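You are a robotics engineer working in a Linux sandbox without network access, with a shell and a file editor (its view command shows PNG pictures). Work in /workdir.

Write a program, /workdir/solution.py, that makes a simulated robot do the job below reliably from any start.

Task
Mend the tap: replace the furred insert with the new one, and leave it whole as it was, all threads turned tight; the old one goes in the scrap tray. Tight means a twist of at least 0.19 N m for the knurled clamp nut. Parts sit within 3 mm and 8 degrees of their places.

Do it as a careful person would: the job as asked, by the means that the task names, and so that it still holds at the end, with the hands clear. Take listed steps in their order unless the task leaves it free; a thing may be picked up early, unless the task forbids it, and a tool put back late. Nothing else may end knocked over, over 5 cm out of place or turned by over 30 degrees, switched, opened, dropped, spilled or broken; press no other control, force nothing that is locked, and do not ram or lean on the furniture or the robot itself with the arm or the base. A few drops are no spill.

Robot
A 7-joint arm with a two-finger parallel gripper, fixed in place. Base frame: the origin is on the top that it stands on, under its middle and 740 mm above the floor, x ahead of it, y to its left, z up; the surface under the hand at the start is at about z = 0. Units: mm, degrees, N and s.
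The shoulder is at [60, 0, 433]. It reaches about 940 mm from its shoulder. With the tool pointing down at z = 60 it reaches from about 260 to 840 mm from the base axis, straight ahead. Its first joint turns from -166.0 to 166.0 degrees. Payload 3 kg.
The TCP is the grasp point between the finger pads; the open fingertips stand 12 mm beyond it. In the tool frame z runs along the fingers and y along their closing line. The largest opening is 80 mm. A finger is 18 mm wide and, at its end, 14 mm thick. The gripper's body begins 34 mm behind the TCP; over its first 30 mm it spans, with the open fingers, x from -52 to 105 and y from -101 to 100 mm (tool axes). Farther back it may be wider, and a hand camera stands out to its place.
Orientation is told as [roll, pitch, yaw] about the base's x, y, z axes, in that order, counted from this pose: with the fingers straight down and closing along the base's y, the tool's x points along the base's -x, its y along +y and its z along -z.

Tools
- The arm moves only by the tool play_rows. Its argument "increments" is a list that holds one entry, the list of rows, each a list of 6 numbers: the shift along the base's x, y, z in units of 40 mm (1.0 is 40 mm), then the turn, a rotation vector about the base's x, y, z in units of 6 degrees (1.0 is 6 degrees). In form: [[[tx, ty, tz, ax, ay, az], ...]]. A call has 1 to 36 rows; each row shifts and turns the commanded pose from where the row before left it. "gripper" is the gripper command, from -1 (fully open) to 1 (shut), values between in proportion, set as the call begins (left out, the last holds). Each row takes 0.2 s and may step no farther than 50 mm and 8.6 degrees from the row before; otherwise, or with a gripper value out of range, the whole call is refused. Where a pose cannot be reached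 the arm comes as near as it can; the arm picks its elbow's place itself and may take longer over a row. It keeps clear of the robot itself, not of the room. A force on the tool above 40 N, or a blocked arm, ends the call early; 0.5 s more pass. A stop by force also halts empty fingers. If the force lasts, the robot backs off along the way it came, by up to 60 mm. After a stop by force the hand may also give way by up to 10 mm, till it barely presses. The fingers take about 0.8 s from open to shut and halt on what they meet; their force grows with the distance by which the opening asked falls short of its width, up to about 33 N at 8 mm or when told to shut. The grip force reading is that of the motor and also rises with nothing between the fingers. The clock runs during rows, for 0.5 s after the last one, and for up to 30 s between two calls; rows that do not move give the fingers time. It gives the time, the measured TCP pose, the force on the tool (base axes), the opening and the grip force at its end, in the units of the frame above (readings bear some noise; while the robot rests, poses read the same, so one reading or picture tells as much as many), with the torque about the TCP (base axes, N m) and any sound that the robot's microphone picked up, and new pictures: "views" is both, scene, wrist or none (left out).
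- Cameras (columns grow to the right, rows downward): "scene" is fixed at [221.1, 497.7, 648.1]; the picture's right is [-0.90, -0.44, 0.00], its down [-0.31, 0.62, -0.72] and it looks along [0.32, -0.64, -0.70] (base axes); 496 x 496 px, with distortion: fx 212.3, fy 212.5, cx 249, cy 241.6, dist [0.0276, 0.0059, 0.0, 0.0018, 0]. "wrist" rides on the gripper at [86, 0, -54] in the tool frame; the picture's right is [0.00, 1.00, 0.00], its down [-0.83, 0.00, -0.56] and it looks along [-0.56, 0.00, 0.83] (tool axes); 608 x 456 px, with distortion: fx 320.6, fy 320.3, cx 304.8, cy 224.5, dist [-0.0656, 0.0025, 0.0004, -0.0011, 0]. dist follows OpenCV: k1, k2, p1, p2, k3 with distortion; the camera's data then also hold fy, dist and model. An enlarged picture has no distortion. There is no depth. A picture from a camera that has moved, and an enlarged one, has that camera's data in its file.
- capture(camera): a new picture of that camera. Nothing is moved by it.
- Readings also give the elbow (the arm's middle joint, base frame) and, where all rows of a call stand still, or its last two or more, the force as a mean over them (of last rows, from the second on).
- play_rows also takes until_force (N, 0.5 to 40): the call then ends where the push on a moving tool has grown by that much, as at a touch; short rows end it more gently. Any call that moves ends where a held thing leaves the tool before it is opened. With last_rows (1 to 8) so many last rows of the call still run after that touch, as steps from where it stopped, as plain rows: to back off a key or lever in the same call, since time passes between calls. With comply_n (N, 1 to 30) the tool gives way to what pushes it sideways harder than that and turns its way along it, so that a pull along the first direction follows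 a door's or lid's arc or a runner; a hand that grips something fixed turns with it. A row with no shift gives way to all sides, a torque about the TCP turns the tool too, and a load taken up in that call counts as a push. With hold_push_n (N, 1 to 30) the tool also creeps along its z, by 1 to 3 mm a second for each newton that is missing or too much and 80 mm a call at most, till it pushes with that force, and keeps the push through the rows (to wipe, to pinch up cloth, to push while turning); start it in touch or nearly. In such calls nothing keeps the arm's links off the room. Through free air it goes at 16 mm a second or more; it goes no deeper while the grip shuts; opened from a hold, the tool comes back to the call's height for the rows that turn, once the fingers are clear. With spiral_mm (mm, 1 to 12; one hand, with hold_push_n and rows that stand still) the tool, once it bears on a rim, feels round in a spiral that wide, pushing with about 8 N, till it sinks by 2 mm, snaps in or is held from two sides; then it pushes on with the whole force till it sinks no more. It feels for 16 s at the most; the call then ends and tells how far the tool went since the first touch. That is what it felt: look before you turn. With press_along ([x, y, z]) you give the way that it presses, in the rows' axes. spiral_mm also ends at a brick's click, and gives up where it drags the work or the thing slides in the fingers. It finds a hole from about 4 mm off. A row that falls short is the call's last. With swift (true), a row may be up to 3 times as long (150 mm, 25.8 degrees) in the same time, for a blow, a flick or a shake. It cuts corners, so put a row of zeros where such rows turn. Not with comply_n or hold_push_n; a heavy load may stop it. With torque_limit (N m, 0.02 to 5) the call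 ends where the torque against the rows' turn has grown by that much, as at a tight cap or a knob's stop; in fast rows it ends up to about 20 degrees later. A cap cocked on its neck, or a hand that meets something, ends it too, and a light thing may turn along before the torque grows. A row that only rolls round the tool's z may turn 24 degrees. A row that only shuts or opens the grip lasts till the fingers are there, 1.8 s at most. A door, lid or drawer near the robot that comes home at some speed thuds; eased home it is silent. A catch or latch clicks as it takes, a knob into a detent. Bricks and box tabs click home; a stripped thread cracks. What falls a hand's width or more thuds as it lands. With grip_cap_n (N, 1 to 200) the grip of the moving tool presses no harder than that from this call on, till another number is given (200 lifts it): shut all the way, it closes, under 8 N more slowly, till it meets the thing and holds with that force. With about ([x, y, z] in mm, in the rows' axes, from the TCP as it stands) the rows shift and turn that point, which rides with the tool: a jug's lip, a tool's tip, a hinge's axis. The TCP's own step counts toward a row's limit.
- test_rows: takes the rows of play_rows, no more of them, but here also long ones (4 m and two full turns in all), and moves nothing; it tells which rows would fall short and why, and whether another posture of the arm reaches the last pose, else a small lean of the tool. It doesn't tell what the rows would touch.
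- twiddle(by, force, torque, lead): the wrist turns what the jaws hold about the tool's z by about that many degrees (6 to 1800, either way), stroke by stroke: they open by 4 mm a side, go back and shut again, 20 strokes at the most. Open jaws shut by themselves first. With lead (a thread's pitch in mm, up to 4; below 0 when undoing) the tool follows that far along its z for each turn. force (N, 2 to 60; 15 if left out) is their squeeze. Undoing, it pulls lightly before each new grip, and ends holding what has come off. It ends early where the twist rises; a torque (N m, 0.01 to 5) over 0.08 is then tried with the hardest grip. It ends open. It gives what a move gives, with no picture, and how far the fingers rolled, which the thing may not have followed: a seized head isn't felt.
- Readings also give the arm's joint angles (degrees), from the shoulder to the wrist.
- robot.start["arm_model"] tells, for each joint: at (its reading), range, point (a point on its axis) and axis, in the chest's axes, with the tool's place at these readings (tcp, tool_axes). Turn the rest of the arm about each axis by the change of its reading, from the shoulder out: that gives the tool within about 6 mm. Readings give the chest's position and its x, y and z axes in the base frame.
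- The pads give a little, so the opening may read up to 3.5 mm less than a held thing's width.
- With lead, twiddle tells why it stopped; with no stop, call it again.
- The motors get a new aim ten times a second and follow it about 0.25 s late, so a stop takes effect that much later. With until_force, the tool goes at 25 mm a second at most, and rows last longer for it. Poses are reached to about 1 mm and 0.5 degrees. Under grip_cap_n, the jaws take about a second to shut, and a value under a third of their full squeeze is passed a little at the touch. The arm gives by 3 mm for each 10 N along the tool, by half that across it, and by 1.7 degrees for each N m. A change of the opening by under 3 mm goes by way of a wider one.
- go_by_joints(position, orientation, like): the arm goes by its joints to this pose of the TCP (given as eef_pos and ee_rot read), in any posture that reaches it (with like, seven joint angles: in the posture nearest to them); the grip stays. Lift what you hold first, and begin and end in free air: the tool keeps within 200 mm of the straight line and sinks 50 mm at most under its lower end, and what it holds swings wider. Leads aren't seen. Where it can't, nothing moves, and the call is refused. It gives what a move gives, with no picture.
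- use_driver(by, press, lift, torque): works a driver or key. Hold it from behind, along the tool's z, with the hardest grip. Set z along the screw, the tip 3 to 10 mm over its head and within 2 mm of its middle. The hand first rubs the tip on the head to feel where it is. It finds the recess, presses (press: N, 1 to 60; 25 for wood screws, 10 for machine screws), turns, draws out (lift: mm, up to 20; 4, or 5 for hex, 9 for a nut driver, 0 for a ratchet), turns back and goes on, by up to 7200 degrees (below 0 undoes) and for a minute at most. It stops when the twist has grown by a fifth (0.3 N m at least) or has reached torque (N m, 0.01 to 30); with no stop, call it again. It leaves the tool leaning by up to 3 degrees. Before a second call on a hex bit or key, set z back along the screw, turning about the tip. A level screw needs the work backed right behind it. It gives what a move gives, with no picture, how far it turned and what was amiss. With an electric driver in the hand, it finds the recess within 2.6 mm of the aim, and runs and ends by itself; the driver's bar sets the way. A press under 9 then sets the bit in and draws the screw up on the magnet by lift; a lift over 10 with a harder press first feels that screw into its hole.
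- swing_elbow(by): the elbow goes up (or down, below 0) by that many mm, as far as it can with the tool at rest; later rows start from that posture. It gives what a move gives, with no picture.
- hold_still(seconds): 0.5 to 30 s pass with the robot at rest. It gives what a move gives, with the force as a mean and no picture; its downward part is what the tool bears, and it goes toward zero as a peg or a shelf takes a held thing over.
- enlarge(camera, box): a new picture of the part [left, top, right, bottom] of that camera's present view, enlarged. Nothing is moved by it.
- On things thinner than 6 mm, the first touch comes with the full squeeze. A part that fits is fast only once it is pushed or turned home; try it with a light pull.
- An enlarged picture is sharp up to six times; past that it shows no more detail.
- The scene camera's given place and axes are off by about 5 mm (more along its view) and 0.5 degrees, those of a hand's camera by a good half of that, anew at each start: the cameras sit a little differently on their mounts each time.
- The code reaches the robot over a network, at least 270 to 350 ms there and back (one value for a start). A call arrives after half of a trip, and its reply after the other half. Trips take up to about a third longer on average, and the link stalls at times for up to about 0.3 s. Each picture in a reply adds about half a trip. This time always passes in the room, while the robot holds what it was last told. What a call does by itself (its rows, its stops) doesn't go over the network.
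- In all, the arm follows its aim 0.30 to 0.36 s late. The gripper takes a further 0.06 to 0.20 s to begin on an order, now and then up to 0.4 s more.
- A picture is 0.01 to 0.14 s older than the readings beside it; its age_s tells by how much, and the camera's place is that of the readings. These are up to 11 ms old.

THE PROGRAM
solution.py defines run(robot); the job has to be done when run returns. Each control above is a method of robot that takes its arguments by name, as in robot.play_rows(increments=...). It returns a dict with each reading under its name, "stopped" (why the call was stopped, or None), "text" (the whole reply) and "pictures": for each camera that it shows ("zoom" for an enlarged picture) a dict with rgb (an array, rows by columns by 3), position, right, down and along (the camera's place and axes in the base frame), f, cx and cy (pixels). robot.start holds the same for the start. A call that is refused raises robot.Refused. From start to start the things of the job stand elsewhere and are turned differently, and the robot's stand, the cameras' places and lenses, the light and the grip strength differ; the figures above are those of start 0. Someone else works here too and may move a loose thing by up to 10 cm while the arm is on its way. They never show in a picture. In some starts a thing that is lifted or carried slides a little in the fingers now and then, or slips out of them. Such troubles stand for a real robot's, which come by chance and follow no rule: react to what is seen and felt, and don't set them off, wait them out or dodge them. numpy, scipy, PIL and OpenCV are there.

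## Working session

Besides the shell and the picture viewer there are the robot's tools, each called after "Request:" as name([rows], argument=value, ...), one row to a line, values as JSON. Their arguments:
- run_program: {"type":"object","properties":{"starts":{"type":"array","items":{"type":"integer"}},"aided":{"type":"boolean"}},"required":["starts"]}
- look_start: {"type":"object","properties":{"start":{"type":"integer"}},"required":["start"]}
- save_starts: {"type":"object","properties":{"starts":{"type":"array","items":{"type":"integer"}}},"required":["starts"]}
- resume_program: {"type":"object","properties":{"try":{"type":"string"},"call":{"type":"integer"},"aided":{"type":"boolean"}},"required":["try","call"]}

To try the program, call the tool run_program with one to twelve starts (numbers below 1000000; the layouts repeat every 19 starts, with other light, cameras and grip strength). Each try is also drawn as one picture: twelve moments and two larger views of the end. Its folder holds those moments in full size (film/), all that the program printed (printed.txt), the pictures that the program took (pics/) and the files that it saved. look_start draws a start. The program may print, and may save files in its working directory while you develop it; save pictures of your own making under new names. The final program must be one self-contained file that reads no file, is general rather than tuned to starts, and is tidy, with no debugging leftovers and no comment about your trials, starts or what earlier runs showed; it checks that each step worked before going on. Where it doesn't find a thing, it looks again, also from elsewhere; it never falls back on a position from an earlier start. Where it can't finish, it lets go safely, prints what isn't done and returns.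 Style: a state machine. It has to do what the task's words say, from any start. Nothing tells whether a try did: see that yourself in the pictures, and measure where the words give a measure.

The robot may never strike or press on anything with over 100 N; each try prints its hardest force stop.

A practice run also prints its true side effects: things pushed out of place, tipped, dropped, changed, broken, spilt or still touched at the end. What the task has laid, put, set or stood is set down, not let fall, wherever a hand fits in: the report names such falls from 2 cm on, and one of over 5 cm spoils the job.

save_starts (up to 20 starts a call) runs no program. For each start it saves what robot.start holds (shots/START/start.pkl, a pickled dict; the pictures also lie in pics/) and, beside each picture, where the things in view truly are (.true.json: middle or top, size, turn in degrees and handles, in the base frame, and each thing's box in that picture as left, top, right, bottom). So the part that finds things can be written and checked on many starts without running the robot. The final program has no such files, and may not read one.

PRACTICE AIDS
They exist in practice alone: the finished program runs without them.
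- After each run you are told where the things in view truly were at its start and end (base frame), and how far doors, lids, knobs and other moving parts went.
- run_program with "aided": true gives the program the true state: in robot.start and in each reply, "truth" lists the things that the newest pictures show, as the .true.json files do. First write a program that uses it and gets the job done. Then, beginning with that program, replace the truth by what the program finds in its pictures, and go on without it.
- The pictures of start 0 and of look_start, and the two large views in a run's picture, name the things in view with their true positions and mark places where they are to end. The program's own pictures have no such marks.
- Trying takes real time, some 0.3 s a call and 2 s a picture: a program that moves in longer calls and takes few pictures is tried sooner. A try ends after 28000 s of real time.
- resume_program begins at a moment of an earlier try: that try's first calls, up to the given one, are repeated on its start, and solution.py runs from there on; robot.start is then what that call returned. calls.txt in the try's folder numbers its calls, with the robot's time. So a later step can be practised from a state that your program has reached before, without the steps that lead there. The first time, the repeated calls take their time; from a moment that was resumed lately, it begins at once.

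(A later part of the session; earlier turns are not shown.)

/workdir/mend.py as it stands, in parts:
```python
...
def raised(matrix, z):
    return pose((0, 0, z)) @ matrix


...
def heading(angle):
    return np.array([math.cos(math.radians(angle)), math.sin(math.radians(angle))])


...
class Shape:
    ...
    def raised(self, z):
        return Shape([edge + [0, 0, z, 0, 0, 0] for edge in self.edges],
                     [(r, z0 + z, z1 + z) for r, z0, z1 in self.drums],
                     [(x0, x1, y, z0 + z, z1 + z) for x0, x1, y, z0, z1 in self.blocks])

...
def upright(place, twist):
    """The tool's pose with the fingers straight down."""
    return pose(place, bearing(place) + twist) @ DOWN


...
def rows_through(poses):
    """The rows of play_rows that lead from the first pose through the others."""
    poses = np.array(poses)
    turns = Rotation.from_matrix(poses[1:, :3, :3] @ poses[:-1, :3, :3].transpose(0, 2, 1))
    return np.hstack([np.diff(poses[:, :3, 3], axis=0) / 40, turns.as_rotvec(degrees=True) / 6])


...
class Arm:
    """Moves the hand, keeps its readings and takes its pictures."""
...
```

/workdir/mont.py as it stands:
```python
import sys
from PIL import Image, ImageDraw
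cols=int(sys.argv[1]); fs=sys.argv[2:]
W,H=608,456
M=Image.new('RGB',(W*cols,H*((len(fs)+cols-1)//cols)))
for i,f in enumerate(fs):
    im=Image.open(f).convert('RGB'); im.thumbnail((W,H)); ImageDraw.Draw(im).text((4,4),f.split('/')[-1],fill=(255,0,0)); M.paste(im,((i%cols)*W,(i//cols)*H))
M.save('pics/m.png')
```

Request:
run_program(starts=[38,40,41,47], aided=true)

```text
start 38: the program ran to its end; ended at 585 s after 249 calls; force stops 0; side effects: none; picture: runs/021_start38/film.png
truly, at the start (base frame, mm): new insert middle [592.0, 452.0, 14.0], turned -59.0 degrees; tap shroud middle [426.0, 253.0, 121.0], turned 45.0 degrees; heat stop ring middle [425.0, 253.0, 160.0], turned 45.0 degrees; tap lever middle [452.0, 279.0, 176.0], turned 45.0 degrees; scrap tray top [695.0, 272.0, 4.0], turned -80.0 degrees
truly, at the end (base frame, mm): tap shroud middle [426.0, 254.0, 121.0], turned 71.0 degrees; heat stop ring middle [427.0, 254.0, 160.0], turned 57.0 degrees; tap lever middle [452.0, 279.0, 176.0], turned 45.0 degrees; furred insert middle [696.0, 272.0, 18.0], turned 0.0 degrees; scrap tray top [695.0, 272.0, 4.0], turned -80.0 degrees; leaflet middle [484.0, 585.0, 133.0], turned 37.0 degrees; scrap tray middle [695.0, 272.0, 13.0], turned -80.0 degrees
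end 584.7 calls 249 left 0

start 40: the program ran to its end; ended at 610 s after 256 calls; force stops 0; side effects: none; picture: runs/021_start40/film.png
truly, at the start (base frame, mm): new insert middle [335.0, 77.0, 14.0], turned -111.0 degrees; tap shroud middle [570.0, -78.0, 121.0], turned 180.0 degrees; heat stop ring middle [570.0, -78.0, 160.0], turned -180.0 degrees; tap lever middle [533.0, -78.0, 176.0], turned 180.0 degrees; scrap tray top [260.0, -108.0, 4.0], turned 180.0 degrees
truly, at the end (base frame, mm): tap shroud middle [571.0, -78.0, 121.0], turned 89.0 degrees; tap lever middle [534.0, -78.0, 175.0], turned -180.0 degrees; furred insert middle [268.0, -107.0, 18.0], turned 77.0 degrees; scrap tray top [260.0, -108.0, 4.0], turned -180.0 degrees; leaflet middle [327.0, -308.0, 133.0], turned 177.0 degrees
end 610.0 calls 256 left 0

start 41: the program ran to its end; ended at 559 s after 244 calls; force stops 0; side effects: none; picture: runs/021_start41/film.png
truly, at the start (base frame, mm): new insert middle [653.0, 414.0, 14.0], turned 62.0 degrees; tap shroud middle [355.0, 324.0, 121.0], turned 45.0 degrees; heat stop ring middle [355.0, 324.0, 160.0], turned 45.0 degrees; tap lever middle [381.0, 350.0, 176.0], turned 45.0 degrees; scrap tray top [553.0, 564.0, 4.0], turned 45.0 degrees; leaflet middle [356.0, 695.0, 133.0], turned 63.0 degrees
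truly, at the end (base frame, mm): tap shroud middle [354.0, 324.0, 121.0], turned 85.0 degrees; heat stop ring middle [356.0, 324.0, 160.0], turned 60.0 degrees; tap lever middle [381.0, 350.0, 176.0], turned 44.0 degrees; furred insert middle [553.0, 563.0, 18.0], turned 60.0 degrees; scrap tray top [553.0, 564.0, 4.0], turned 45.0 degrees; leaflet middle [356.0, 695.0, 133.0], turned 63.0 degrees
end 558.7 calls 244 left 0

start 47: the program ran to its end; ended at 166 s after 74 calls; force stops 0; side effects: ut tap stop is still touched; picture: runs/021_start47/film.png
truly, at the start (base frame, mm): new insert middle [581.0, 458.0, 14.0], turned 153.0 degrees; tap shroud middle [284.0, 395.0, 121.0], turned 45.0 degrees; tap lever middle [310.0, 421.0, 176.0], turned 45.0 degrees; scrap tray top [482.0, 635.0, 4.0], turned 45.0 degrees
truly, at the end (base frame, mm): new insert middle [581.0, 458.0, 14.0], turned 153.0 degrees; tap cartridge middle [284.0, 394.0, 146.0], turned 45.0 degrees; tap shroud middle [284.0, 395.0, 121.0], turned 45.0 degrees; heat stop ring middle [200.0, 295.0, 42.0], turned 0.0 degrees; tap lever middle [459.0, 343.0, 11.0], turned 29.0 degrees; scrap tray top [482.0, 635.0, 4.0], turned 45.0 degrees; leaflet middle [194.0, 684.0, 133.0], turned 59.0 degrees; scrap tray middle [482.0, 635.0, 13.0], turned 45.0 degrees
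Setback: a pose was out of reach
Setback: a pose was out of reach
Setback: a pose was out of reach
Setback: a pose was out of reach
Setback: a pose was out of reach
Setback: a pose was out of reach
Setback: a pose was out of reach
Setback: a pose was out of reach
Not done: take off the heat stop ring; take off the shroud; take off the clamp nut; take off the cartridge; scrap the furred insert; fit the new insert; fit the cartridge; fit the clamp nut; fit the shroud; fit the heat stop ring; fit the lever
Setback: a pose was out of reach
end 165.4 calls 74 left 11
```

```bash
cd /workdir; cut -c1-260 runs/021_start47/log.txt | sed -n 25,90p
```

```text
24  n7  t 41.4 p [284.6, 395.6, 260.7] e [-0.2  0.7  0.7] r [0.0, 0.1, 150.7] F [0.0, -0.4, -0.5] Mz -0.01 w 80.2 j7 -88.7  
25    pic 010_survey_lever
26  n7  t 44.4 p [285.3, 395.1, 260.4] e [0.5 0.2 0.4] r [-0.2, 0.1, -119.2] F [0.5, 0.2, -0.7] Mz 0.0 w 80.2 j7 -179.2  
27    pic 011_survey_lever
   tap (284.6 395.0 0.0 y45.2 t0.0) tray (482.8 636.8 0.0 y44.7 t0.0) new (582.1 459.7 0.0 y0.0 t0.0) cam [ 0.14 -0.36  1.57 -0.21  0.12 -0.16] TRUE [284.0, 395.0, 121.0] y45.0 t0 cpu 12.0
== look lever tries 0
    grasp pose (284.6 395.0 179.0 y45.2 t0.0) twist -15 room 200
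28  n29 {'gripper': -1.0} t 57.8 p [285.0, 394.2, 243.9] e [ 0.4 -0.8 -0.1] r [0.2, 0.1, 45.2] F [-0.5, 0.1, 0.6] Mz 0.0 w 80.2 j7 18.2  
29    pic 012_look_leverz
    locate lever guess (284.6 395.0 164.5 y45.2 t3.0) -> (283.8 394.4 164.4 y46.1 t3.0) [0.66, 0.37] TRUE [310.0, 421.0, 176.0] y45.0 t3
== grasp lever tries 0
    grasp pose (283.8 394.4 179.0 y46.1 t0.0) twist -14 room 200
30  n4 {'gripper': -0.58} t 60.8 p [282.4, 395.4, 220.9] e [-1.4  1.  -0.1] r [0.2, 0.1, 45.7] F [-0.2, 0.1, 0.4] Mz -0.01 w 63.0 j7 21.6  
31  n5  t 62.8 p [283.3, 395.0, 205.3] e [-0.5  0.6 -0.7] r [0.2, 0.1, 45.7] F [0.4, 0.1, 0.3] Mz -0.03 w 63.0 j7 24.1  
32  n8 {'until_f': 10} t 65.3 p [284.1, 394.9, 179.7] e [0.5 0.3 0.7] r [0.2, 0.1, 45.7] F [0.0, -0.3, -0.4] Mz -0.01 w 63.0 j7 28.0  
33  n1 {'gripper': 1.0} t 67.3 p [284.1, 394.9, 179.8] e [0.5 0.3 0.8] r [0.2, 0.1, 45.7] F [-0.5, -0.3, 0.3] Mz -0.01 w 37.6 j7 28.0  
== lift lever tries 0
34  n7 {'until_f': 15} t 69.7 p [283.9, 394.7, 206.9] e [0.3 0.1 0.3] r [0.2, 0.1, 45.7] F [0.1, -0.3, -1.3] Mz 0.02 w 37.6 j7 23.7  
== park lever tries 0
35  n15  t 74.8 p [428.0, 326.3, 88.8] e [2.  0.5 1. ] r [0.0, 4.0, 29.6] F [-0.9, -1.3, -1.0] Mz -0.01 w 37.6 j7 25.5  
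36  n24 {'until_f': 4} t 79.9 p [426.6, 325.8, 17.7] e [0.6 0.  9.9] r [0.0, 4.0, 29.6] F [-0.7, -1.0, 0.1] Mz 0.04 w 37.6 j7 27.5 STOP stopped in row 21: the force on the tool changed b 
37  n1 {'gripper': -0.54} t 81.3 p [426.3, 324.6, 17.5] e [ 0.3 -1.2 -0.2] r [0.0, 4.0, 29.6] F [-0.2, 0.4, 0.1] Mz -0.01 w 61.8 j7 27.5  
== check lever tries 0
38  n3  t 82.9 p [426.8, 325.6, 83.5] e [ 0.8 -0.2  0.8] r [0.0, 4.0, 29.6] F [-0.8, -0.8, -0.4] Mz 0.0 w 61.8 j7 25.5  
39    pic 013_check_leverz
    locate lever guess (425.2 325.0 2.5 y29.9 t7.0) -> (425.3 325.1 2.4 y29.1 t7.0) [0.71] TRUE [459.0, 343.0, 11.0] y29.0 t7
== look heat stop ring tries 0
    grasp pose (284.6 395.0 169.5 y105.2 t0.0) twist 45 room 200
40  n19 {'gripper': -1.0} t 88.9 p [283.7, 394.2, 234.4] e [-0.9 -0.8 -0.1] r [0.1, -0.1, 105.5] F [-0.1, 0.5, -0.3] Mz -0.02 w 79.4 j7 -39.2  
41    pic 014_look_ringz
    locate heat stop ring guess (284.6 395.0 156.0 y45.2 t0.0) -> (283.3 394.0 156.0 y45.2 t0.0) [0.79] TRUE [283.0, 394.0, 160.0] y45.0 t0
== grasp heat stop ring tries 0
    grasp pose (283.3 394.0 169.5 y105.2 t0.0) twist 45 room 200
42  n4 {'gripper': -0.44} t 91.6 p [283.4, 392.9, 211.2] e [ 0.1 -1.1 -0.3] r [0.1, 0.0, 105.4] F [-0.6, 0.2, -0.4] Mz 0.01 w 57.9 j7 -34.8  
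43  n5  t 93.6 p [285.1, 393.6, 195.8] e [ 1.8 -0.4 -0.7] r [0.1, -0.1, 105.4] F [1.3, 0.5, -0.1] Mz 0.03 w 57.9 j7 -31.9  
44  n3  t 95.2 p [283.4, 394.6, 196.7] e [0.1 0.6 0.2] r [0.1, -0.1, 105.4] F [-0.2, -0.5, -0.4] Mz 0.01 w 57.9 j7 -31.8  
45  n8 {'until_f': 10} t 97.8 p [284.1, 393.9, 170.1] e [ 0.8 -0.3  0.6] r [-0.2, 0.3, 104.9] F [0.9, -0.7, 0.4] Mz 0.02 w 57.9 j7 -26.0  
46  n1 {'gripper': 1.0} t 99.4 p [283.9, 393.9, 170.2] e [ 0.6 -0.3  0.7] r [-0.2, 0.3, 104.9] F [-0.3, -0.3, -0.3] Mz -0.02 w 31.8 j7 -26.0  
== lift heat stop ring tries 0
47  n9 {'until_f': 15} t 102.1 p [283.9, 393.9, 206.1] e [ 0.6 -0.3  0.6] r [-0.2, 0.2, 104.9] F [-0.3, -0.7, -0.5] Mz -0.01 w 31.8 j7 -32.4  
== park heat stop ring tries 0
48  n16  t 106.7 p [197.8, 294.6, 86.8] e [-1.6 -0.2  2.6] r [-0.3, 0.3, 59.5] F [-0.3, -1.1, 0.1] Mz 0.03 w 31.7 j7 63.5  
49  n24 {'until_f': 4} t 109.3 p [199.3, 295.5, 52.2] e [-0.1  0.7 48. ] r [-0.4, 0.3, 59.5] F [-0.3, -0.5, 1.0] Mz -0.03 w 31.7 j7 72.4  ["out of reach, approached as far as the arm can: row 8 (row 8: the arm would meet the robot's body; short by 4.0 mm and 0
!! Setback a pose was out of reach
== back_off heat stop ring tries 1
== lift heat stop ring tries 1
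50  n6 {'until_f': 15} t 111.5 p [197.7, 295.6, 77.3] e [-1.6  0.1  0.1] r [-0.4, 0.4, 59.5] F [0.2, -0.7, 0.2] Mz -0.01 w 31.7 j7 67.6  
== park heat stop ring tries 1
51  n4  t 113.5 p [198.1, 294.5, 85.0] e [-1.3 -0.3  0.8] r [-0.4, 0.4, 59.5] F [0.4, -0.3, -0.1] Mz 0.0 w 31.7 j7 64.2  
52  n24 {'until_f': 4} t 116.0 p [198.1, 294.3, 54.4] e [-1.3 -0.5 50.2] r [-0.4, 0.3, 59.5] F [0.7, 0.5, 0.4] Mz -0.02 w 31.7 j7 72.3  ["out of reach, approached as far as the arm can: row 8 (row 8: the arm would meet the robot's body; short by 4.0 mm and 0.0
!! Setback a pose was out of reach
== back_off heat stop ring tries 2
== lift heat stop ring tries 2
53  n7 {'until_f': 15} t 118.4 p [199.6, 293.6, 80.0] e [ 1.5 -0.7  0.6] r [0.0, 0.3, 59.6] F [-0.3, 0.4, 0.0] Mz 0.0 w 31.7 j7 67.5  
== park heat stop ring tries 2
54  n4  t 120.3 p [199.3, 295.4, 84.8] e [-0.1  0.6  0.6] r [0.0, 0.4, 59.5] F [-1.3, 0.3, -0.2] Mz 0.0 w 31.7 j7 64.3  
55  n24 {'until_f': 4} t 123.0 p [199.9, 295.0, 52.8] e [ 0.5  0.2 48.6] r [0.0, 0.3, 60.0] F [0.0, -0.2, 0.6] Mz 0.01 w 31.7 j7 73.4  ["out of reach, approached as far as the arm can: row 8 (row 8: the arm would meet the robot's body; short by 3.0 mm and 0.0 
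!! Setback a pose was out of reach
== back_off heat stop ring tries 3
== lift heat stop ring tries 3
56  n6 {'until_f': 15} t 125.1 p [199.7, 294.9, 77.6] e [-0.2 -0.1 -0.2] r [0.0, 0.3, 60.0] F [-0.4, -0.3, -0.2] Mz 0.03 w 31.7 j7 68.7  
== park heat stop ring tries 3
57  n4  t 127.1 p [200.1, 295.3, 84.7] e [0.7 0.5 0.5] r [0.0, 0.3, 59.5] F [0.8, 0.4, -0.4] Mz -0.01 w 31.7 j7 64.7  
58  n24 {'until_f': 4} t 129.7 p [198.9, 294.8, 53.8] e [-0.5  0.  49.6] r [-0.3, 0.4, 59.5] F [1.3, -1.2, -0.7] Mz -0.05 w 31.7 j7 76.0  ["out of reach, approached as far as the arm can: row 8 (row 8: the arm would meet the robot's body; short by 4.0 mm and 0
!! Setback a pose was out of reach
== back_off heat stop ring tries 4
```

View /workdir/runs/021_start38/film.png

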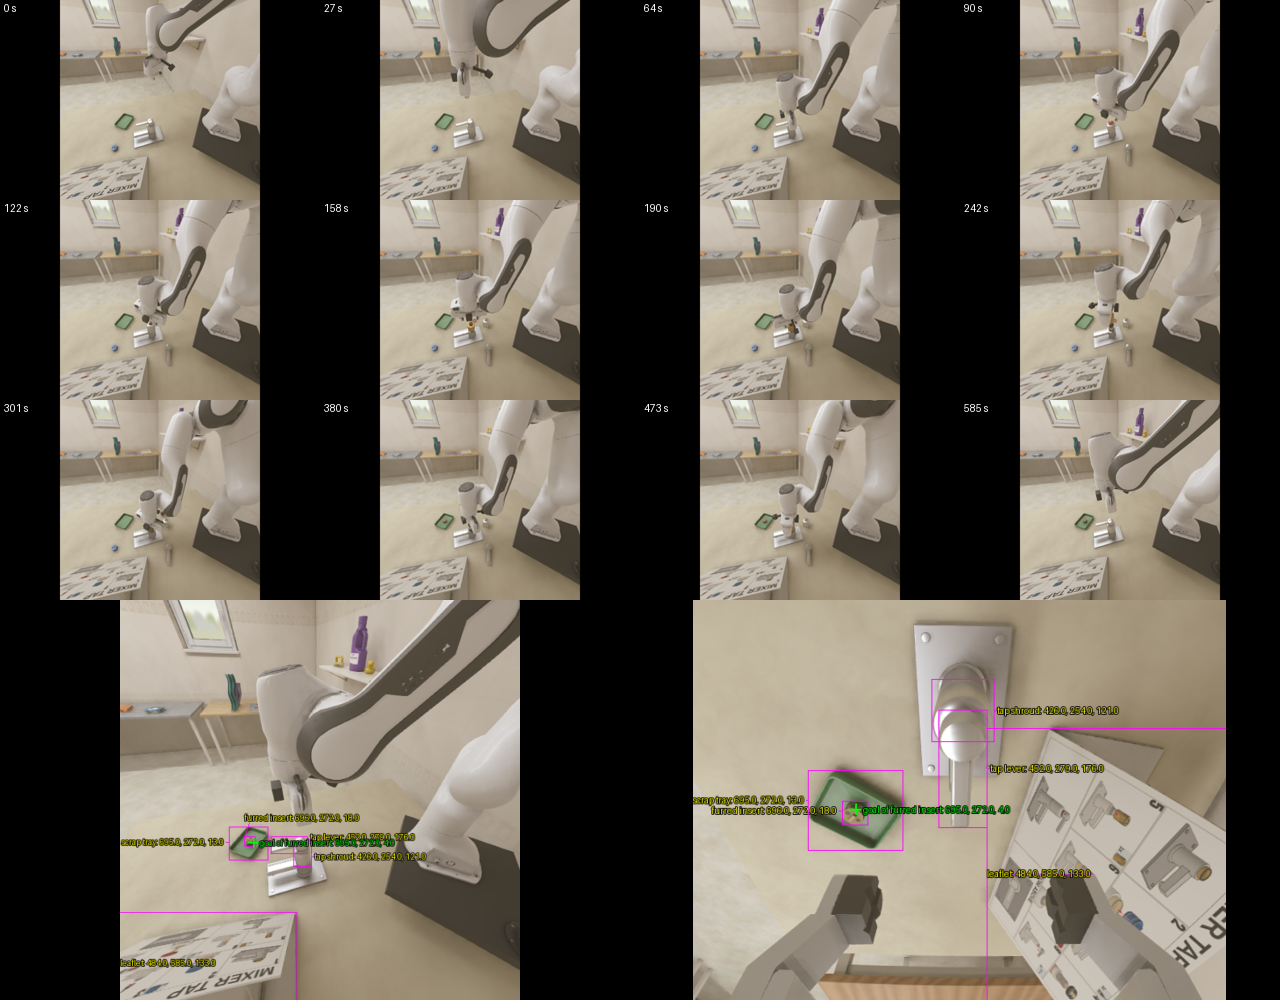

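```bash
cd /workdir && cp solution.py /tmp/sol_dev.py && cat mend.py - > solution.py <<'E'

def run(robot):
    arm = Arm(robot)
    def test(tool):
        poses = [arm.aim, raised(tool, 300), tool]
        return robot.test_rows(increments=[rows_through(poses).tolist()])
    r = test(upright((199, 295, 10), 0)); print({k: v for k, v in r.items() if k != 'pictures'})
    r = test(upright((450, 95, 10), 0)); print({k: v for k, v in r.items() if k != 'pictures'})
    r = test(upright((950, 95, 10), 0)); print({k: v for k, v in r.items() if k != 'pictures'})
    base = test(upright((450, 95, 10), 0))['text']
    for b in (-75, -60, -45, -30, -15, 0, 30, 45, 60, 75):
        out = []
        for tw in (0, 90):
            lo, hi = 180, 440
            for _ in range(5):
                m = (lo + hi) / 2
                t = test(upright((*(m * heading(b)), 12), tw))['text']
                if 'short' in t and 'short' not in base or t[:25] != base[:25]: lo = m
                else: hi = m
            out.append(round(hi))
        print(b, out)
E
grep -v "^[0-9]" runs/021_start40/log.txt | cut -c1-220 | grep -v "grasp pose" | head -150
```

```text
== survey lever tries 0
   tap (569.4 -78.0 0.0 y179.8 t0.0) tray (258.8 -106.6 0.0 y-0.5 t0.0) new (334.1 78.5 0.0 y0.0 t0.0) cam [-0.89  0.12  1.46 -0.31  0.05  0.4 ] TRUE [570.0, -78.0, 121.0] y180.0 t0 cpu 12.3
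== look lever tries 0
    locate lever guess (569.4 -78.0 164.5 y179.8 t3.0) -> (569.5 -77.5 164.5 y-179.5 t3.0) [0.68, 0.49] TRUE [533.0, -78.0, 176.0] y180.0 t3
== grasp lever tries 0
== lift lever tries 0
== park lever tries 0
== check lever tries 0
    locate lever guess (574.8 77.7 2.5 y-179.9 t7.0) -> (574.4 78.2 2.5 y-179.1 t7.0) [0.72] TRUE [537.0, 77.0, 11.0] y-180.0 t7
== look heat stop ring tries 0
    locate heat stop ring guess (569.4 -78.0 156.0 y179.8 t0.0) -> (568.9 -76.2 156.0 y179.8 t0.0) [0.81, 0.26] TRUE [570.0, -77.0, 160.0] y-179.0 t0
== grasp heat stop ring tries 0
== lift heat stop ring tries 0
== park heat stop ring tries 0
== check heat stop ring tries 0
    locate heat stop ring guess (709.3 -132.8 0.0 y179.8 t0.0) -> (709.1 -131.8 0.0 y179.8 t0.0) [0.91] TRUE [710.0, -132.0, 4.0] y-179.0 t0
== look shroud tries 0
    locate shroud guess (569.4 -78.0 88.0 y179.8 t0.0) -> (569.4 -77.3 88.0 y179.8 t0.0) [0.77, 0.15] TRUE [570.0, -78.0, 121.0] y180.0 t0
== grasp shroud tries 0
== lift shroud tries 0
== park shroud tries 0
== check shroud tries 0
    locate shroud guess (709.7 -27.6 0.0 y120.0 t0.0) -> (709.3 -27.8 0.0 y120.0 t0.0) [0.95, 0.09] TRUE [709.0, -28.0, 33.0] y116.0 t0
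== look clamp nut tries 0
== find_axis clamp nut tries 0
   tap (569.6 -78.1 0.0 y179.8 t0.0) tray (258.8 -106.6 0.0 y-0.5 t0.0) new (334.1 78.5 0.0 y0.0 t0.0) cam [-1.45 -0.21  1.78 -0.33  0.09  0.48] TRUE [709.0, -28.0, 33.0] y116.0 t0 cpu 0.6
== unscrew clamp nut tries 0
== lift clamp nut tries 0
== park clamp nut tries 0
== check clamp nut tries 0
    locate clamp nut guess (725.7 77.3 0.0 y30.2 t0.0) -> (725.6 76.9 0.0 y30.2 t0.0) [0.92, 0.11] TRUE [726.0, 77.0, 28.0] y-89.0 t0
== look cartridge tries 0
    locate cartridge guess (569.4 -78.0 110.0 y179.8 t0.0) -> (569.5 -77.2 110.0 y179.6 t0.0) [0.83, 0.39] TRUE [570.0, -78.0, 146.0] y180.0 t0
== grasp cartridge tries 0
== lift cartridge tries 0
== park cartridge tries 0
== check cartridge tries 0
    locate cartridge guess (485.1 151.8 0.0 y-150.3 t0.0) -> (484.5 151.7 0.0 y-145.8 t0.0) [0.87] TRUE [485.0, 152.0, 36.0] y-150.0 t0
== look furred insert tries 0
    locate furred insert guess (569.4 -78.0 88.0 y179.8 t0.0) -> (569.2 -77.8 88.0 y179.5 t0.0) [0.83, 0.38] TRUE [570.0, -78.0, 102.0] y180.0 t0
== grasp furred insert tries 0
== lift furred insert tries 0
== scrap furred insert tries 0
    locate scrap tray guess (258.8 -106.6 0.0 y-0.5 t0.0) -> (259.7 -106.8 0.0 y-0.2 t0.0) [0.81, 0.55] TRUE [260.0, -108.0, 13.0] y180.0 t0
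== check furred insert tries 0
    locate furred insert guess (267.5 -107.0 4.0 y75.0 t0.0) -> (267.6 -106.8 4.0 y76.7 t0.0) [1.0, 0.23] TRUE [268.0, -107.0, 18.0] y77.0 t0
== look new insert tries 0
    locate new insert guess (334.1 78.5 0.0 y0.0 t0.0) -> (334.4 77.2 0.0 y68.9 t0.0) [0.98, 0.12] TRUE [335.0, 77.0, 14.0] y-111.0 t0
== grasp new insert tries 0
== lift new insert tries 0
== fit new insert tries 0
    locate_held new insert guess (570.3 -78.8 115.5 y-0.1 t0.3) -> (569.5 -78.2 115.0 y-0.5 t0.3) [0.95, 0.94] TRUE [570.0, -78.0, 129.0] y-180.0 t0
== check new insert tries 0
    locate new insert guess (569.6 -78.1 88.0 y-0.6 t0.0) -> (569.2 -78.3 88.0 y-0.4 t0.0) [0.84] TRUE [570.0, -78.0, 102.0] y180.0 t0
== look cartridge tries 0
    locate cartridge guess (484.5 151.7 0.0 y-145.8 t0.0) -> (484.6 151.5 0.0 y-147.0 t0.0) [0.88] TRUE [485.0, 152.0, 36.0] y-150.0 t0
== grasp cartridge tries 0
== lift cartridge tries 0
== fit cartridge tries 0
    locate_held cartridge guess (569.7 -78.0 131.2 y179.9 t0.2) -> (569.5 -77.8 131.1 y174.2 t0.2) [0.89, 0.93, 0.94, 0.84, 0.33] TRUE [570.0, -78.0, 167.0] y177.0 t0
== check cartridge tries 0
    locate cartridge guess (569.2 -78.3 110.0 y179.8 t0.0) -> (569.6 -77.4 110.0 y-175.4 t0.0) [0.93, 0.49] TRUE [570.0, -78.0, 146.0] y-178.0 t0
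== look clamp nut tries 0
    locate clamp nut guess (725.6 76.9 0.0 y30.2 t0.0) -> (725.1 77.1 0.0 y30.2 t0.0) [0.92, 0.11] TRUE [726.0, 77.0, 28.0] y-89.0 t0
== grasp clamp nut tries 0
== lift clamp nut tries 0
== fit clamp nut tries 0
    locate_held clamp nut guess (570.3 -78.0 197.8 y144.6 t0.2) -> (569.8 -77.8 197.8 y144.6 t0.2) [0.85, 0.85] TRUE [570.0, -78.0, 226.0] y25.0 t0
== tighten clamp nut tries 0
== check clamp nut tries 0
    locate clamp nut guess (569.6 -78.1 89.0 y179.8 t0.0) -> (569.7 -78.2 89.0 y179.8 t0.0) [0.79, 0.19] TRUE [570.0, -78.0, 117.0] y31.0 t0
== look shroud tries 0
    locate shroud guess (709.3 -27.8 0.0 y120.0 t0.0) -> (708.9 -28.4 0.0 y120.0 t0.0) [0.87, 0.15] TRUE [709.0, -28.0, 33.0] y116.0 t0
== grasp shroud tries 0
== lift shroud tries 0
== fit shroud tries 0
    locate_held shroud guess (569.9 -77.0 196.9 y95.6 t0.2) -> (569.4 -77.6 194.3 y95.6 t0.2) [0.88, 0.91] TRUE [570.0, -77.0, 227.0] y88.0 t0
== check shroud tries 0
    locate shroud guess (569.6 -78.1 88.0 y95.6 t0.0) -> (570.2 -78.1 88.0 y95.6 t0.0) [0.83, 0.08] TRUE [571.0, -78.0, 121.0] y89.0 t0
== look heat stop ring tries 0
    locate heat stop ring guess (709.1 -131.8 0.0 y179.8 t0.0) -> (709.5 -132.5 0.0 y179.8 t0.0) [0.92] TRUE [710.0, -132.0, 4.0] y-179.0 t0
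== grasp heat stop ring tries 0
== lift heat stop ring tries 0
== fit heat stop ring tries 0
    locate_held heat stop ring guess (569.7 -77.7 197.0 y-175.0 t0.4) -> (569.4 -78.1 197.1 y-175.0 t0.4) [0.84, 0.88] TRUE [570.0, -78.0, 201.0] y-174.0 t0
== check heat stop ring tries 0
    locate heat stop ring guess (569.5 -78.2 156.0 y-175.0 t0.0) -> (569.5 -77.9 156.0 y-175.0 t0.0) [0.79] TRUE [570.0, -78.0, 160.0] y-164.0 t0
== look lever tries 0
    locate lever guess (574.4 78.2 2.5 y-179.1 t7.0) -> (573.5 77.6 2.5 y-178.7 t7.0) [0.73] TRUE [537.0, 77.0, 11.0] y-180.0 t7
== grasp lever tries 0
== lift lever tries 0
== fit lever tries 0
    locate_held lever guess (569.5 -77.3 197.7 y180.0 t0.1) -> (568.7 -76.9 198.0 y-179.8 t0.7) [0.66, 0.65] TRUE [534.0, -77.0, 210.0] y179.0 t0
== check lever tries 0
    locate lever guess (569.4 -78.0 164.5 y-179.7 t3.0) -> (569.8 -77.8 164.5 y-179.3 t3.0) [0.65, 0.32] TRUE [534.0, -78.0, 175.0] y-180.0 t3
== finish  tries 0
```

Request:
run_program(starts=[47,40], aided=true)

```text
start 47: the program ran to its end; ended at 37 s after 104 calls; force stops 0; side effects: none; picture: runs/022_start47/film.png
truly, at the start (base frame, mm): new insert middle [581.0, 458.0, 14.0], turned 153.0 degrees; tap shroud middle [284.0, 395.0, 121.0], turned 45.0 degrees; tap lever middle [310.0, 421.0, 176.0], turned 45.0 degrees; scrap tray top [482.0, 635.0, 4.0], turned 45.0 degrees
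truly, at the end (base frame, mm): new insert middle [581.0, 458.0, 14.0], turned 153.0 degrees; tap shroud middle [284.0, 395.0, 121.0], turned 45.0 degrees; tap lever middle [310.0, 421.0, 176.0], turned 45.0 degrees; scrap tray top [482.0, 635.0, 4.0], turned 45.0 degrees
t the robot's body; short by 40.0 mm and 0.0 degrees; no clear posture reaches the last pose from here; it does with the tool turned by [-14.0, 6.0, 0.0] degrees about the base axes)", 'would fall short': "row 2 (row 2: the arm would meet the robot's body; short by 40.0 mm and 0.0 degrees; no clear posture reaches the last pose from here; it does with the tool turned by [-14.0, 6.0, 0.0] degrees about the base axes)", 'truth': [{'name': 'new insert', 'centre': [581.0, 458.0, 14.0], 'size': [35.0, 35.0, 28.0], 'yaw': 153.0, 'tilt': 0, 'foot_top_z': [0.0, 28.0]}, {'name': 'tap shroud', 'centre': [284.0, 395.0, 121.0], 'size': [56.0, 56.0, 66.0], 'yaw': 45.0, 'tilt': 0, 'foot_top_z': [88.0, 154.0]}, {'name': 'tap lever', 'centre': [310.0, 421.0, 176.0], 'size': [111.0, 38.0, 26.0], 'yaw': 45.0, 'tilt': 3, 'foot_top_z': [160.0, 191.0]}, {'name': 'scrap tray', 'top': [482.0, 635.0, 4.0], 'size': [118.0, 98.0], 'yaw': 45.0}]}
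{'stopped': None, 'text': 'every row is in reach', 'every row is in reach': '', 'truth': [{'name': 'new insert', 'centre': [581.0, 458.0, 14.0], 'size': [35.0, 35.0, 28.0], 'yaw': 153.0, 'tilt': 0, 'foot_top_z': [0.0, 28.0]}, {'name': 'tap shroud', 'centre': [284.0, 395.0, 121.0], 'size': [56.0, 56.0, 66.0], 'yaw': 45.0, 'tilt': 0, 'foot_top_z': [88.0, 154.0]}, {'name': 'tap lever', 'centre': [310.0, 421.0, 176.0], 'size': [111.0, 38.0, 26.0], 'yaw': 45.0, 'tilt': 3, 'foot_top_z': [160.0, 191.0]}, {'name': 'scrap tray', 'top': [482.0, 635.0, 4.0], 'size': [118.0, 98.0], 'yaw': 45.0}]}
{'stopped': None, 'text': 'would fall short: row 1, 2 (row 1: the arm is stretched; short by 106.0 mm and 1.0 degrees; no clear posture reaches the last pose from here)', 'would fall short': 'row 1, 2 (row 1: the arm is stretched; short by 106.0 mm and 1.0 degrees; no clear posture reaches the last pose from here)', 'truth': [{'name': 'new insert', 'centre': [581.0, 458.0, 14.0], 'size': [35.0, 35.0, 28.0], 'yaw': 153.0, 'tilt': 0, 'foot_top_z': [0.0, 28.0]}, {'name': 'tap shroud', 'centre': [284.0, 395.0, 121.0], 'size': [56.0, 56.0, 66.0], 'yaw': 45.0, 'tilt': 0, 'foot_top_z': [88.0, 154.0]}, {'name': 'tap lever', 'centre': [310.0, 421.0, 176.0], 'size': [111.0, 38.0, 26.0], 'yaw': 45.0, 'tilt': 3, 'foot_top_z': [160.0, 191.0]}, {'name': 'scrap tray', 'top': [482.0, 635.0, 4.0], 'size': [118.0, 98.0], 'yaw': 45.0}]}
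-75 [351, 342]
-60 [310, 302]
-45 [302, 302]
-30 [310, 310]
-15 [318, 318]
0 [326, 318]
30 [326, 351]
45 [318, 334]
60 [375, 367]
75 [342, 334]

start 40: the program ran to its end; ended at 36 s after 104 calls; force stops 0; side effects: none; picture: runs/022_start40/film.png
truly, at the start (base frame, mm): new insert middle [335.0, 77.0, 14.0], turned -111.0 degrees; tap shroud middle [570.0, -78.0, 121.0], turned 180.0 degrees; heat stop ring middle [570.0, -78.0, 160.0], turned -180.0 degrees; tap lever middle [533.0, -78.0, 176.0], turned 180.0 degrees; scrap tray top [260.0, -108.0, 4.0], turned 180.0 degrees
truly, at the end (base frame, mm): new insert middle [335.0, 77.0, 14.0], turned -111.0 degrees; tap shroud middle [570.0, -78.0, 121.0], turned 180.0 degrees; heat stop ring middle [570.0, -78.0, 160.0], turned -180.0 degrees; tap lever middle [533.0, -78.0, 176.0], turned 180.0 degrees; scrap tray top [260.0, -108.0, 4.0], turned 180.0 degrees
new insert', 'centre': [335.0, 77.0, 14.0], 'size': [35.0, 35.0, 28.0], 'yaw': -111.0, 'tilt': 0, 'foot_top_z': [0.0, 28.0]}, {'name': 'tap shroud', 'centre': [570.0, -78.0, 121.0], 'size': [56.0, 56.0, 66.0], 'yaw': 180.0, 'tilt': 0, 'foot_top_z': [88.0, 154.0]}, {'name': 'heat stop ring', 'centre': [570.0, -78.0, 160.0], 'size': [33.0, 33.0, 8.0], 'yaw': -180.0, 'tilt': 2, 'foot_top_z': [156.0, 165.0]}, {'name': 'tap lever', 'centre': [533.0, -78.0, 176.0], 'size': [111.0, 38.0, 26.0], 'yaw': 180.0, 'tilt': 3, 'foot_top_z': [160.0, 191.0]}, {'name': 'scrap tray', 'top': [260.0, -108.0, 4.0], 'size': [118.0, 98.0], 'yaw': 180.0}]}
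{'stopped': None, 'text': 'every row is in reach', 'every row is in reach': '', 'truth': [{'name': 'new insert', 'centre': [335.0, 77.0, 14.0], 'size': [35.0, 35.0, 28.0], 'yaw': -111.0, 'tilt': 0, 'foot_top_z': [0.0, 28.0]}, {'name': 'tap shroud', 'centre': [570.0, -78.0, 121.0], 'size': [56.0, 56.0, 66.0], 'yaw': 180.0, 'tilt': 0, 'foot_top_z': [88.0, 154.0]}, {'name': 'heat stop ring', 'centre': [570.0, -78.0, 160.0], 'size': [33.0, 33.0, 8.0], 'yaw': -180.0, 'tilt': 2, 'foot_top_z': [156.0, 165.0]}, {'name': 'tap lever', 'centre': [533.0, -78.0, 176.0], 'size': [111.0, 38.0, 26.0], 'yaw': 180.0, 'tilt': 3, 'foot_top_z': [160.0, 191.0]}, {'name': 'scrap tray', 'top': [260.0, -108.0, 4.0], 'size': [118.0, 98.0], 'yaw': 180.0}]}
{'stopped': None, 'text': 'would fall short: row 1, 2 (row 1: the arm is stretched; short by 96.0 mm and 1.0 degrees; no clear posture reaches the last pose from here)', 'would fall short': 'row 1, 2 (row 1: the arm is stretched; short by 96.0 mm and 1.0 degrees; no clear posture reaches the last pose from here)', 'truth': [{'name': 'new insert', 'centre': [335.0, 77.0, 14.0], 'size': [35.0, 35.0, 28.0], 'yaw': -111.0, 'tilt': 0, 'foot_top_z': [0.0, 28.0]}, {'name': 'tap shroud', 'centre': [570.0, -78.0, 121.0], 'size': [56.0, 56.0, 66.0], 'yaw': 180.0, 'tilt': 0, 'foot_top_z': [88.0, 154.0]}, {'name': 'heat stop ring', 'centre': [570.0, -78.0, 160.0], 'size': [33.0, 33.0, 8.0], 'yaw': -180.0, 'tilt': 2, 'foot_top_z': [156.0, 165.0]}, {'name': 'tap lever', 'centre': [533.0, -78.0, 176.0], 'size': [111.0, 38.0, 26.0], 'yaw': 180.0, 'tilt': 3, 'foot_top_z': [160.0, 191.0]}, {'name': 'scrap tray', 'top': [260.0, -108.0, 4.0], 'size': [118.0, 98.0], 'yaw': 180.0}]}
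-75 [408, 424]
-60 [359, 342]
-45 [351, 351]
-30 [351, 351]
-15 [359, 359]
0 [359, 359]
30 [351, 351]
45 [334, 334]
60 [375, 367]
75 [342, 334]
```

```bash
cd /workdir && d=runs/021_start40; python3 mont.py 3 $d/*look_ringz.png $d/*check_ringz.png $d/*check_shroudz.png  $d/*look_cartridgez.png $d/*look_newz.png $d/*look_furredz.png $d/*check_newz.png; ls $d | grep png | tr '\n' ' '
```

```text
000_survey_lever.png 001_survey_lever.png 002_survey_lever.png 003_survey_lever.png 004_survey_lever.png 005_survey_lever.png 006_survey_lever.png 007_survey_lever.png 008_survey_lever.png 009_survey_lever.png 010_survey_lever.png 011_survey_lever.png 012_look_leverz.png 013_check_leverz.png 014_look_ringz.png 015_check_ringz.png 016_look_shroudz.png 017_check_shroudz.png 018_find_axis_nutz.png 019_find_axis_nutz.png 020_find_axis_nutz.png 021_find_axis_nutz.png 022_check_nutz.png 023_look_cartridgez.png 024_check_cartridgez.png 025_look_furredz.png 026_scrap_furred.png 027_check_furredz.png 028_look_newz.png 029_fit_newz.png 030_check_newz.png 031_look_cartridgez.png 032_fit_cartridgez.png 033_check_cartridgez.png 034_look_nutz.png 035_fit_nutz.png 036_check_nutz.png 037_look_shroudz.png 038_fit_shroudz.png 039_check_shroudz.png 040_check_shroudz.png 041_look_ringz.png 042_fit_ringz.png 043_check_ringz.png 044_check_ringz.png 045_look_leverz.png 046_fit_lever.png 047_check_leverz.png film.png 
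```

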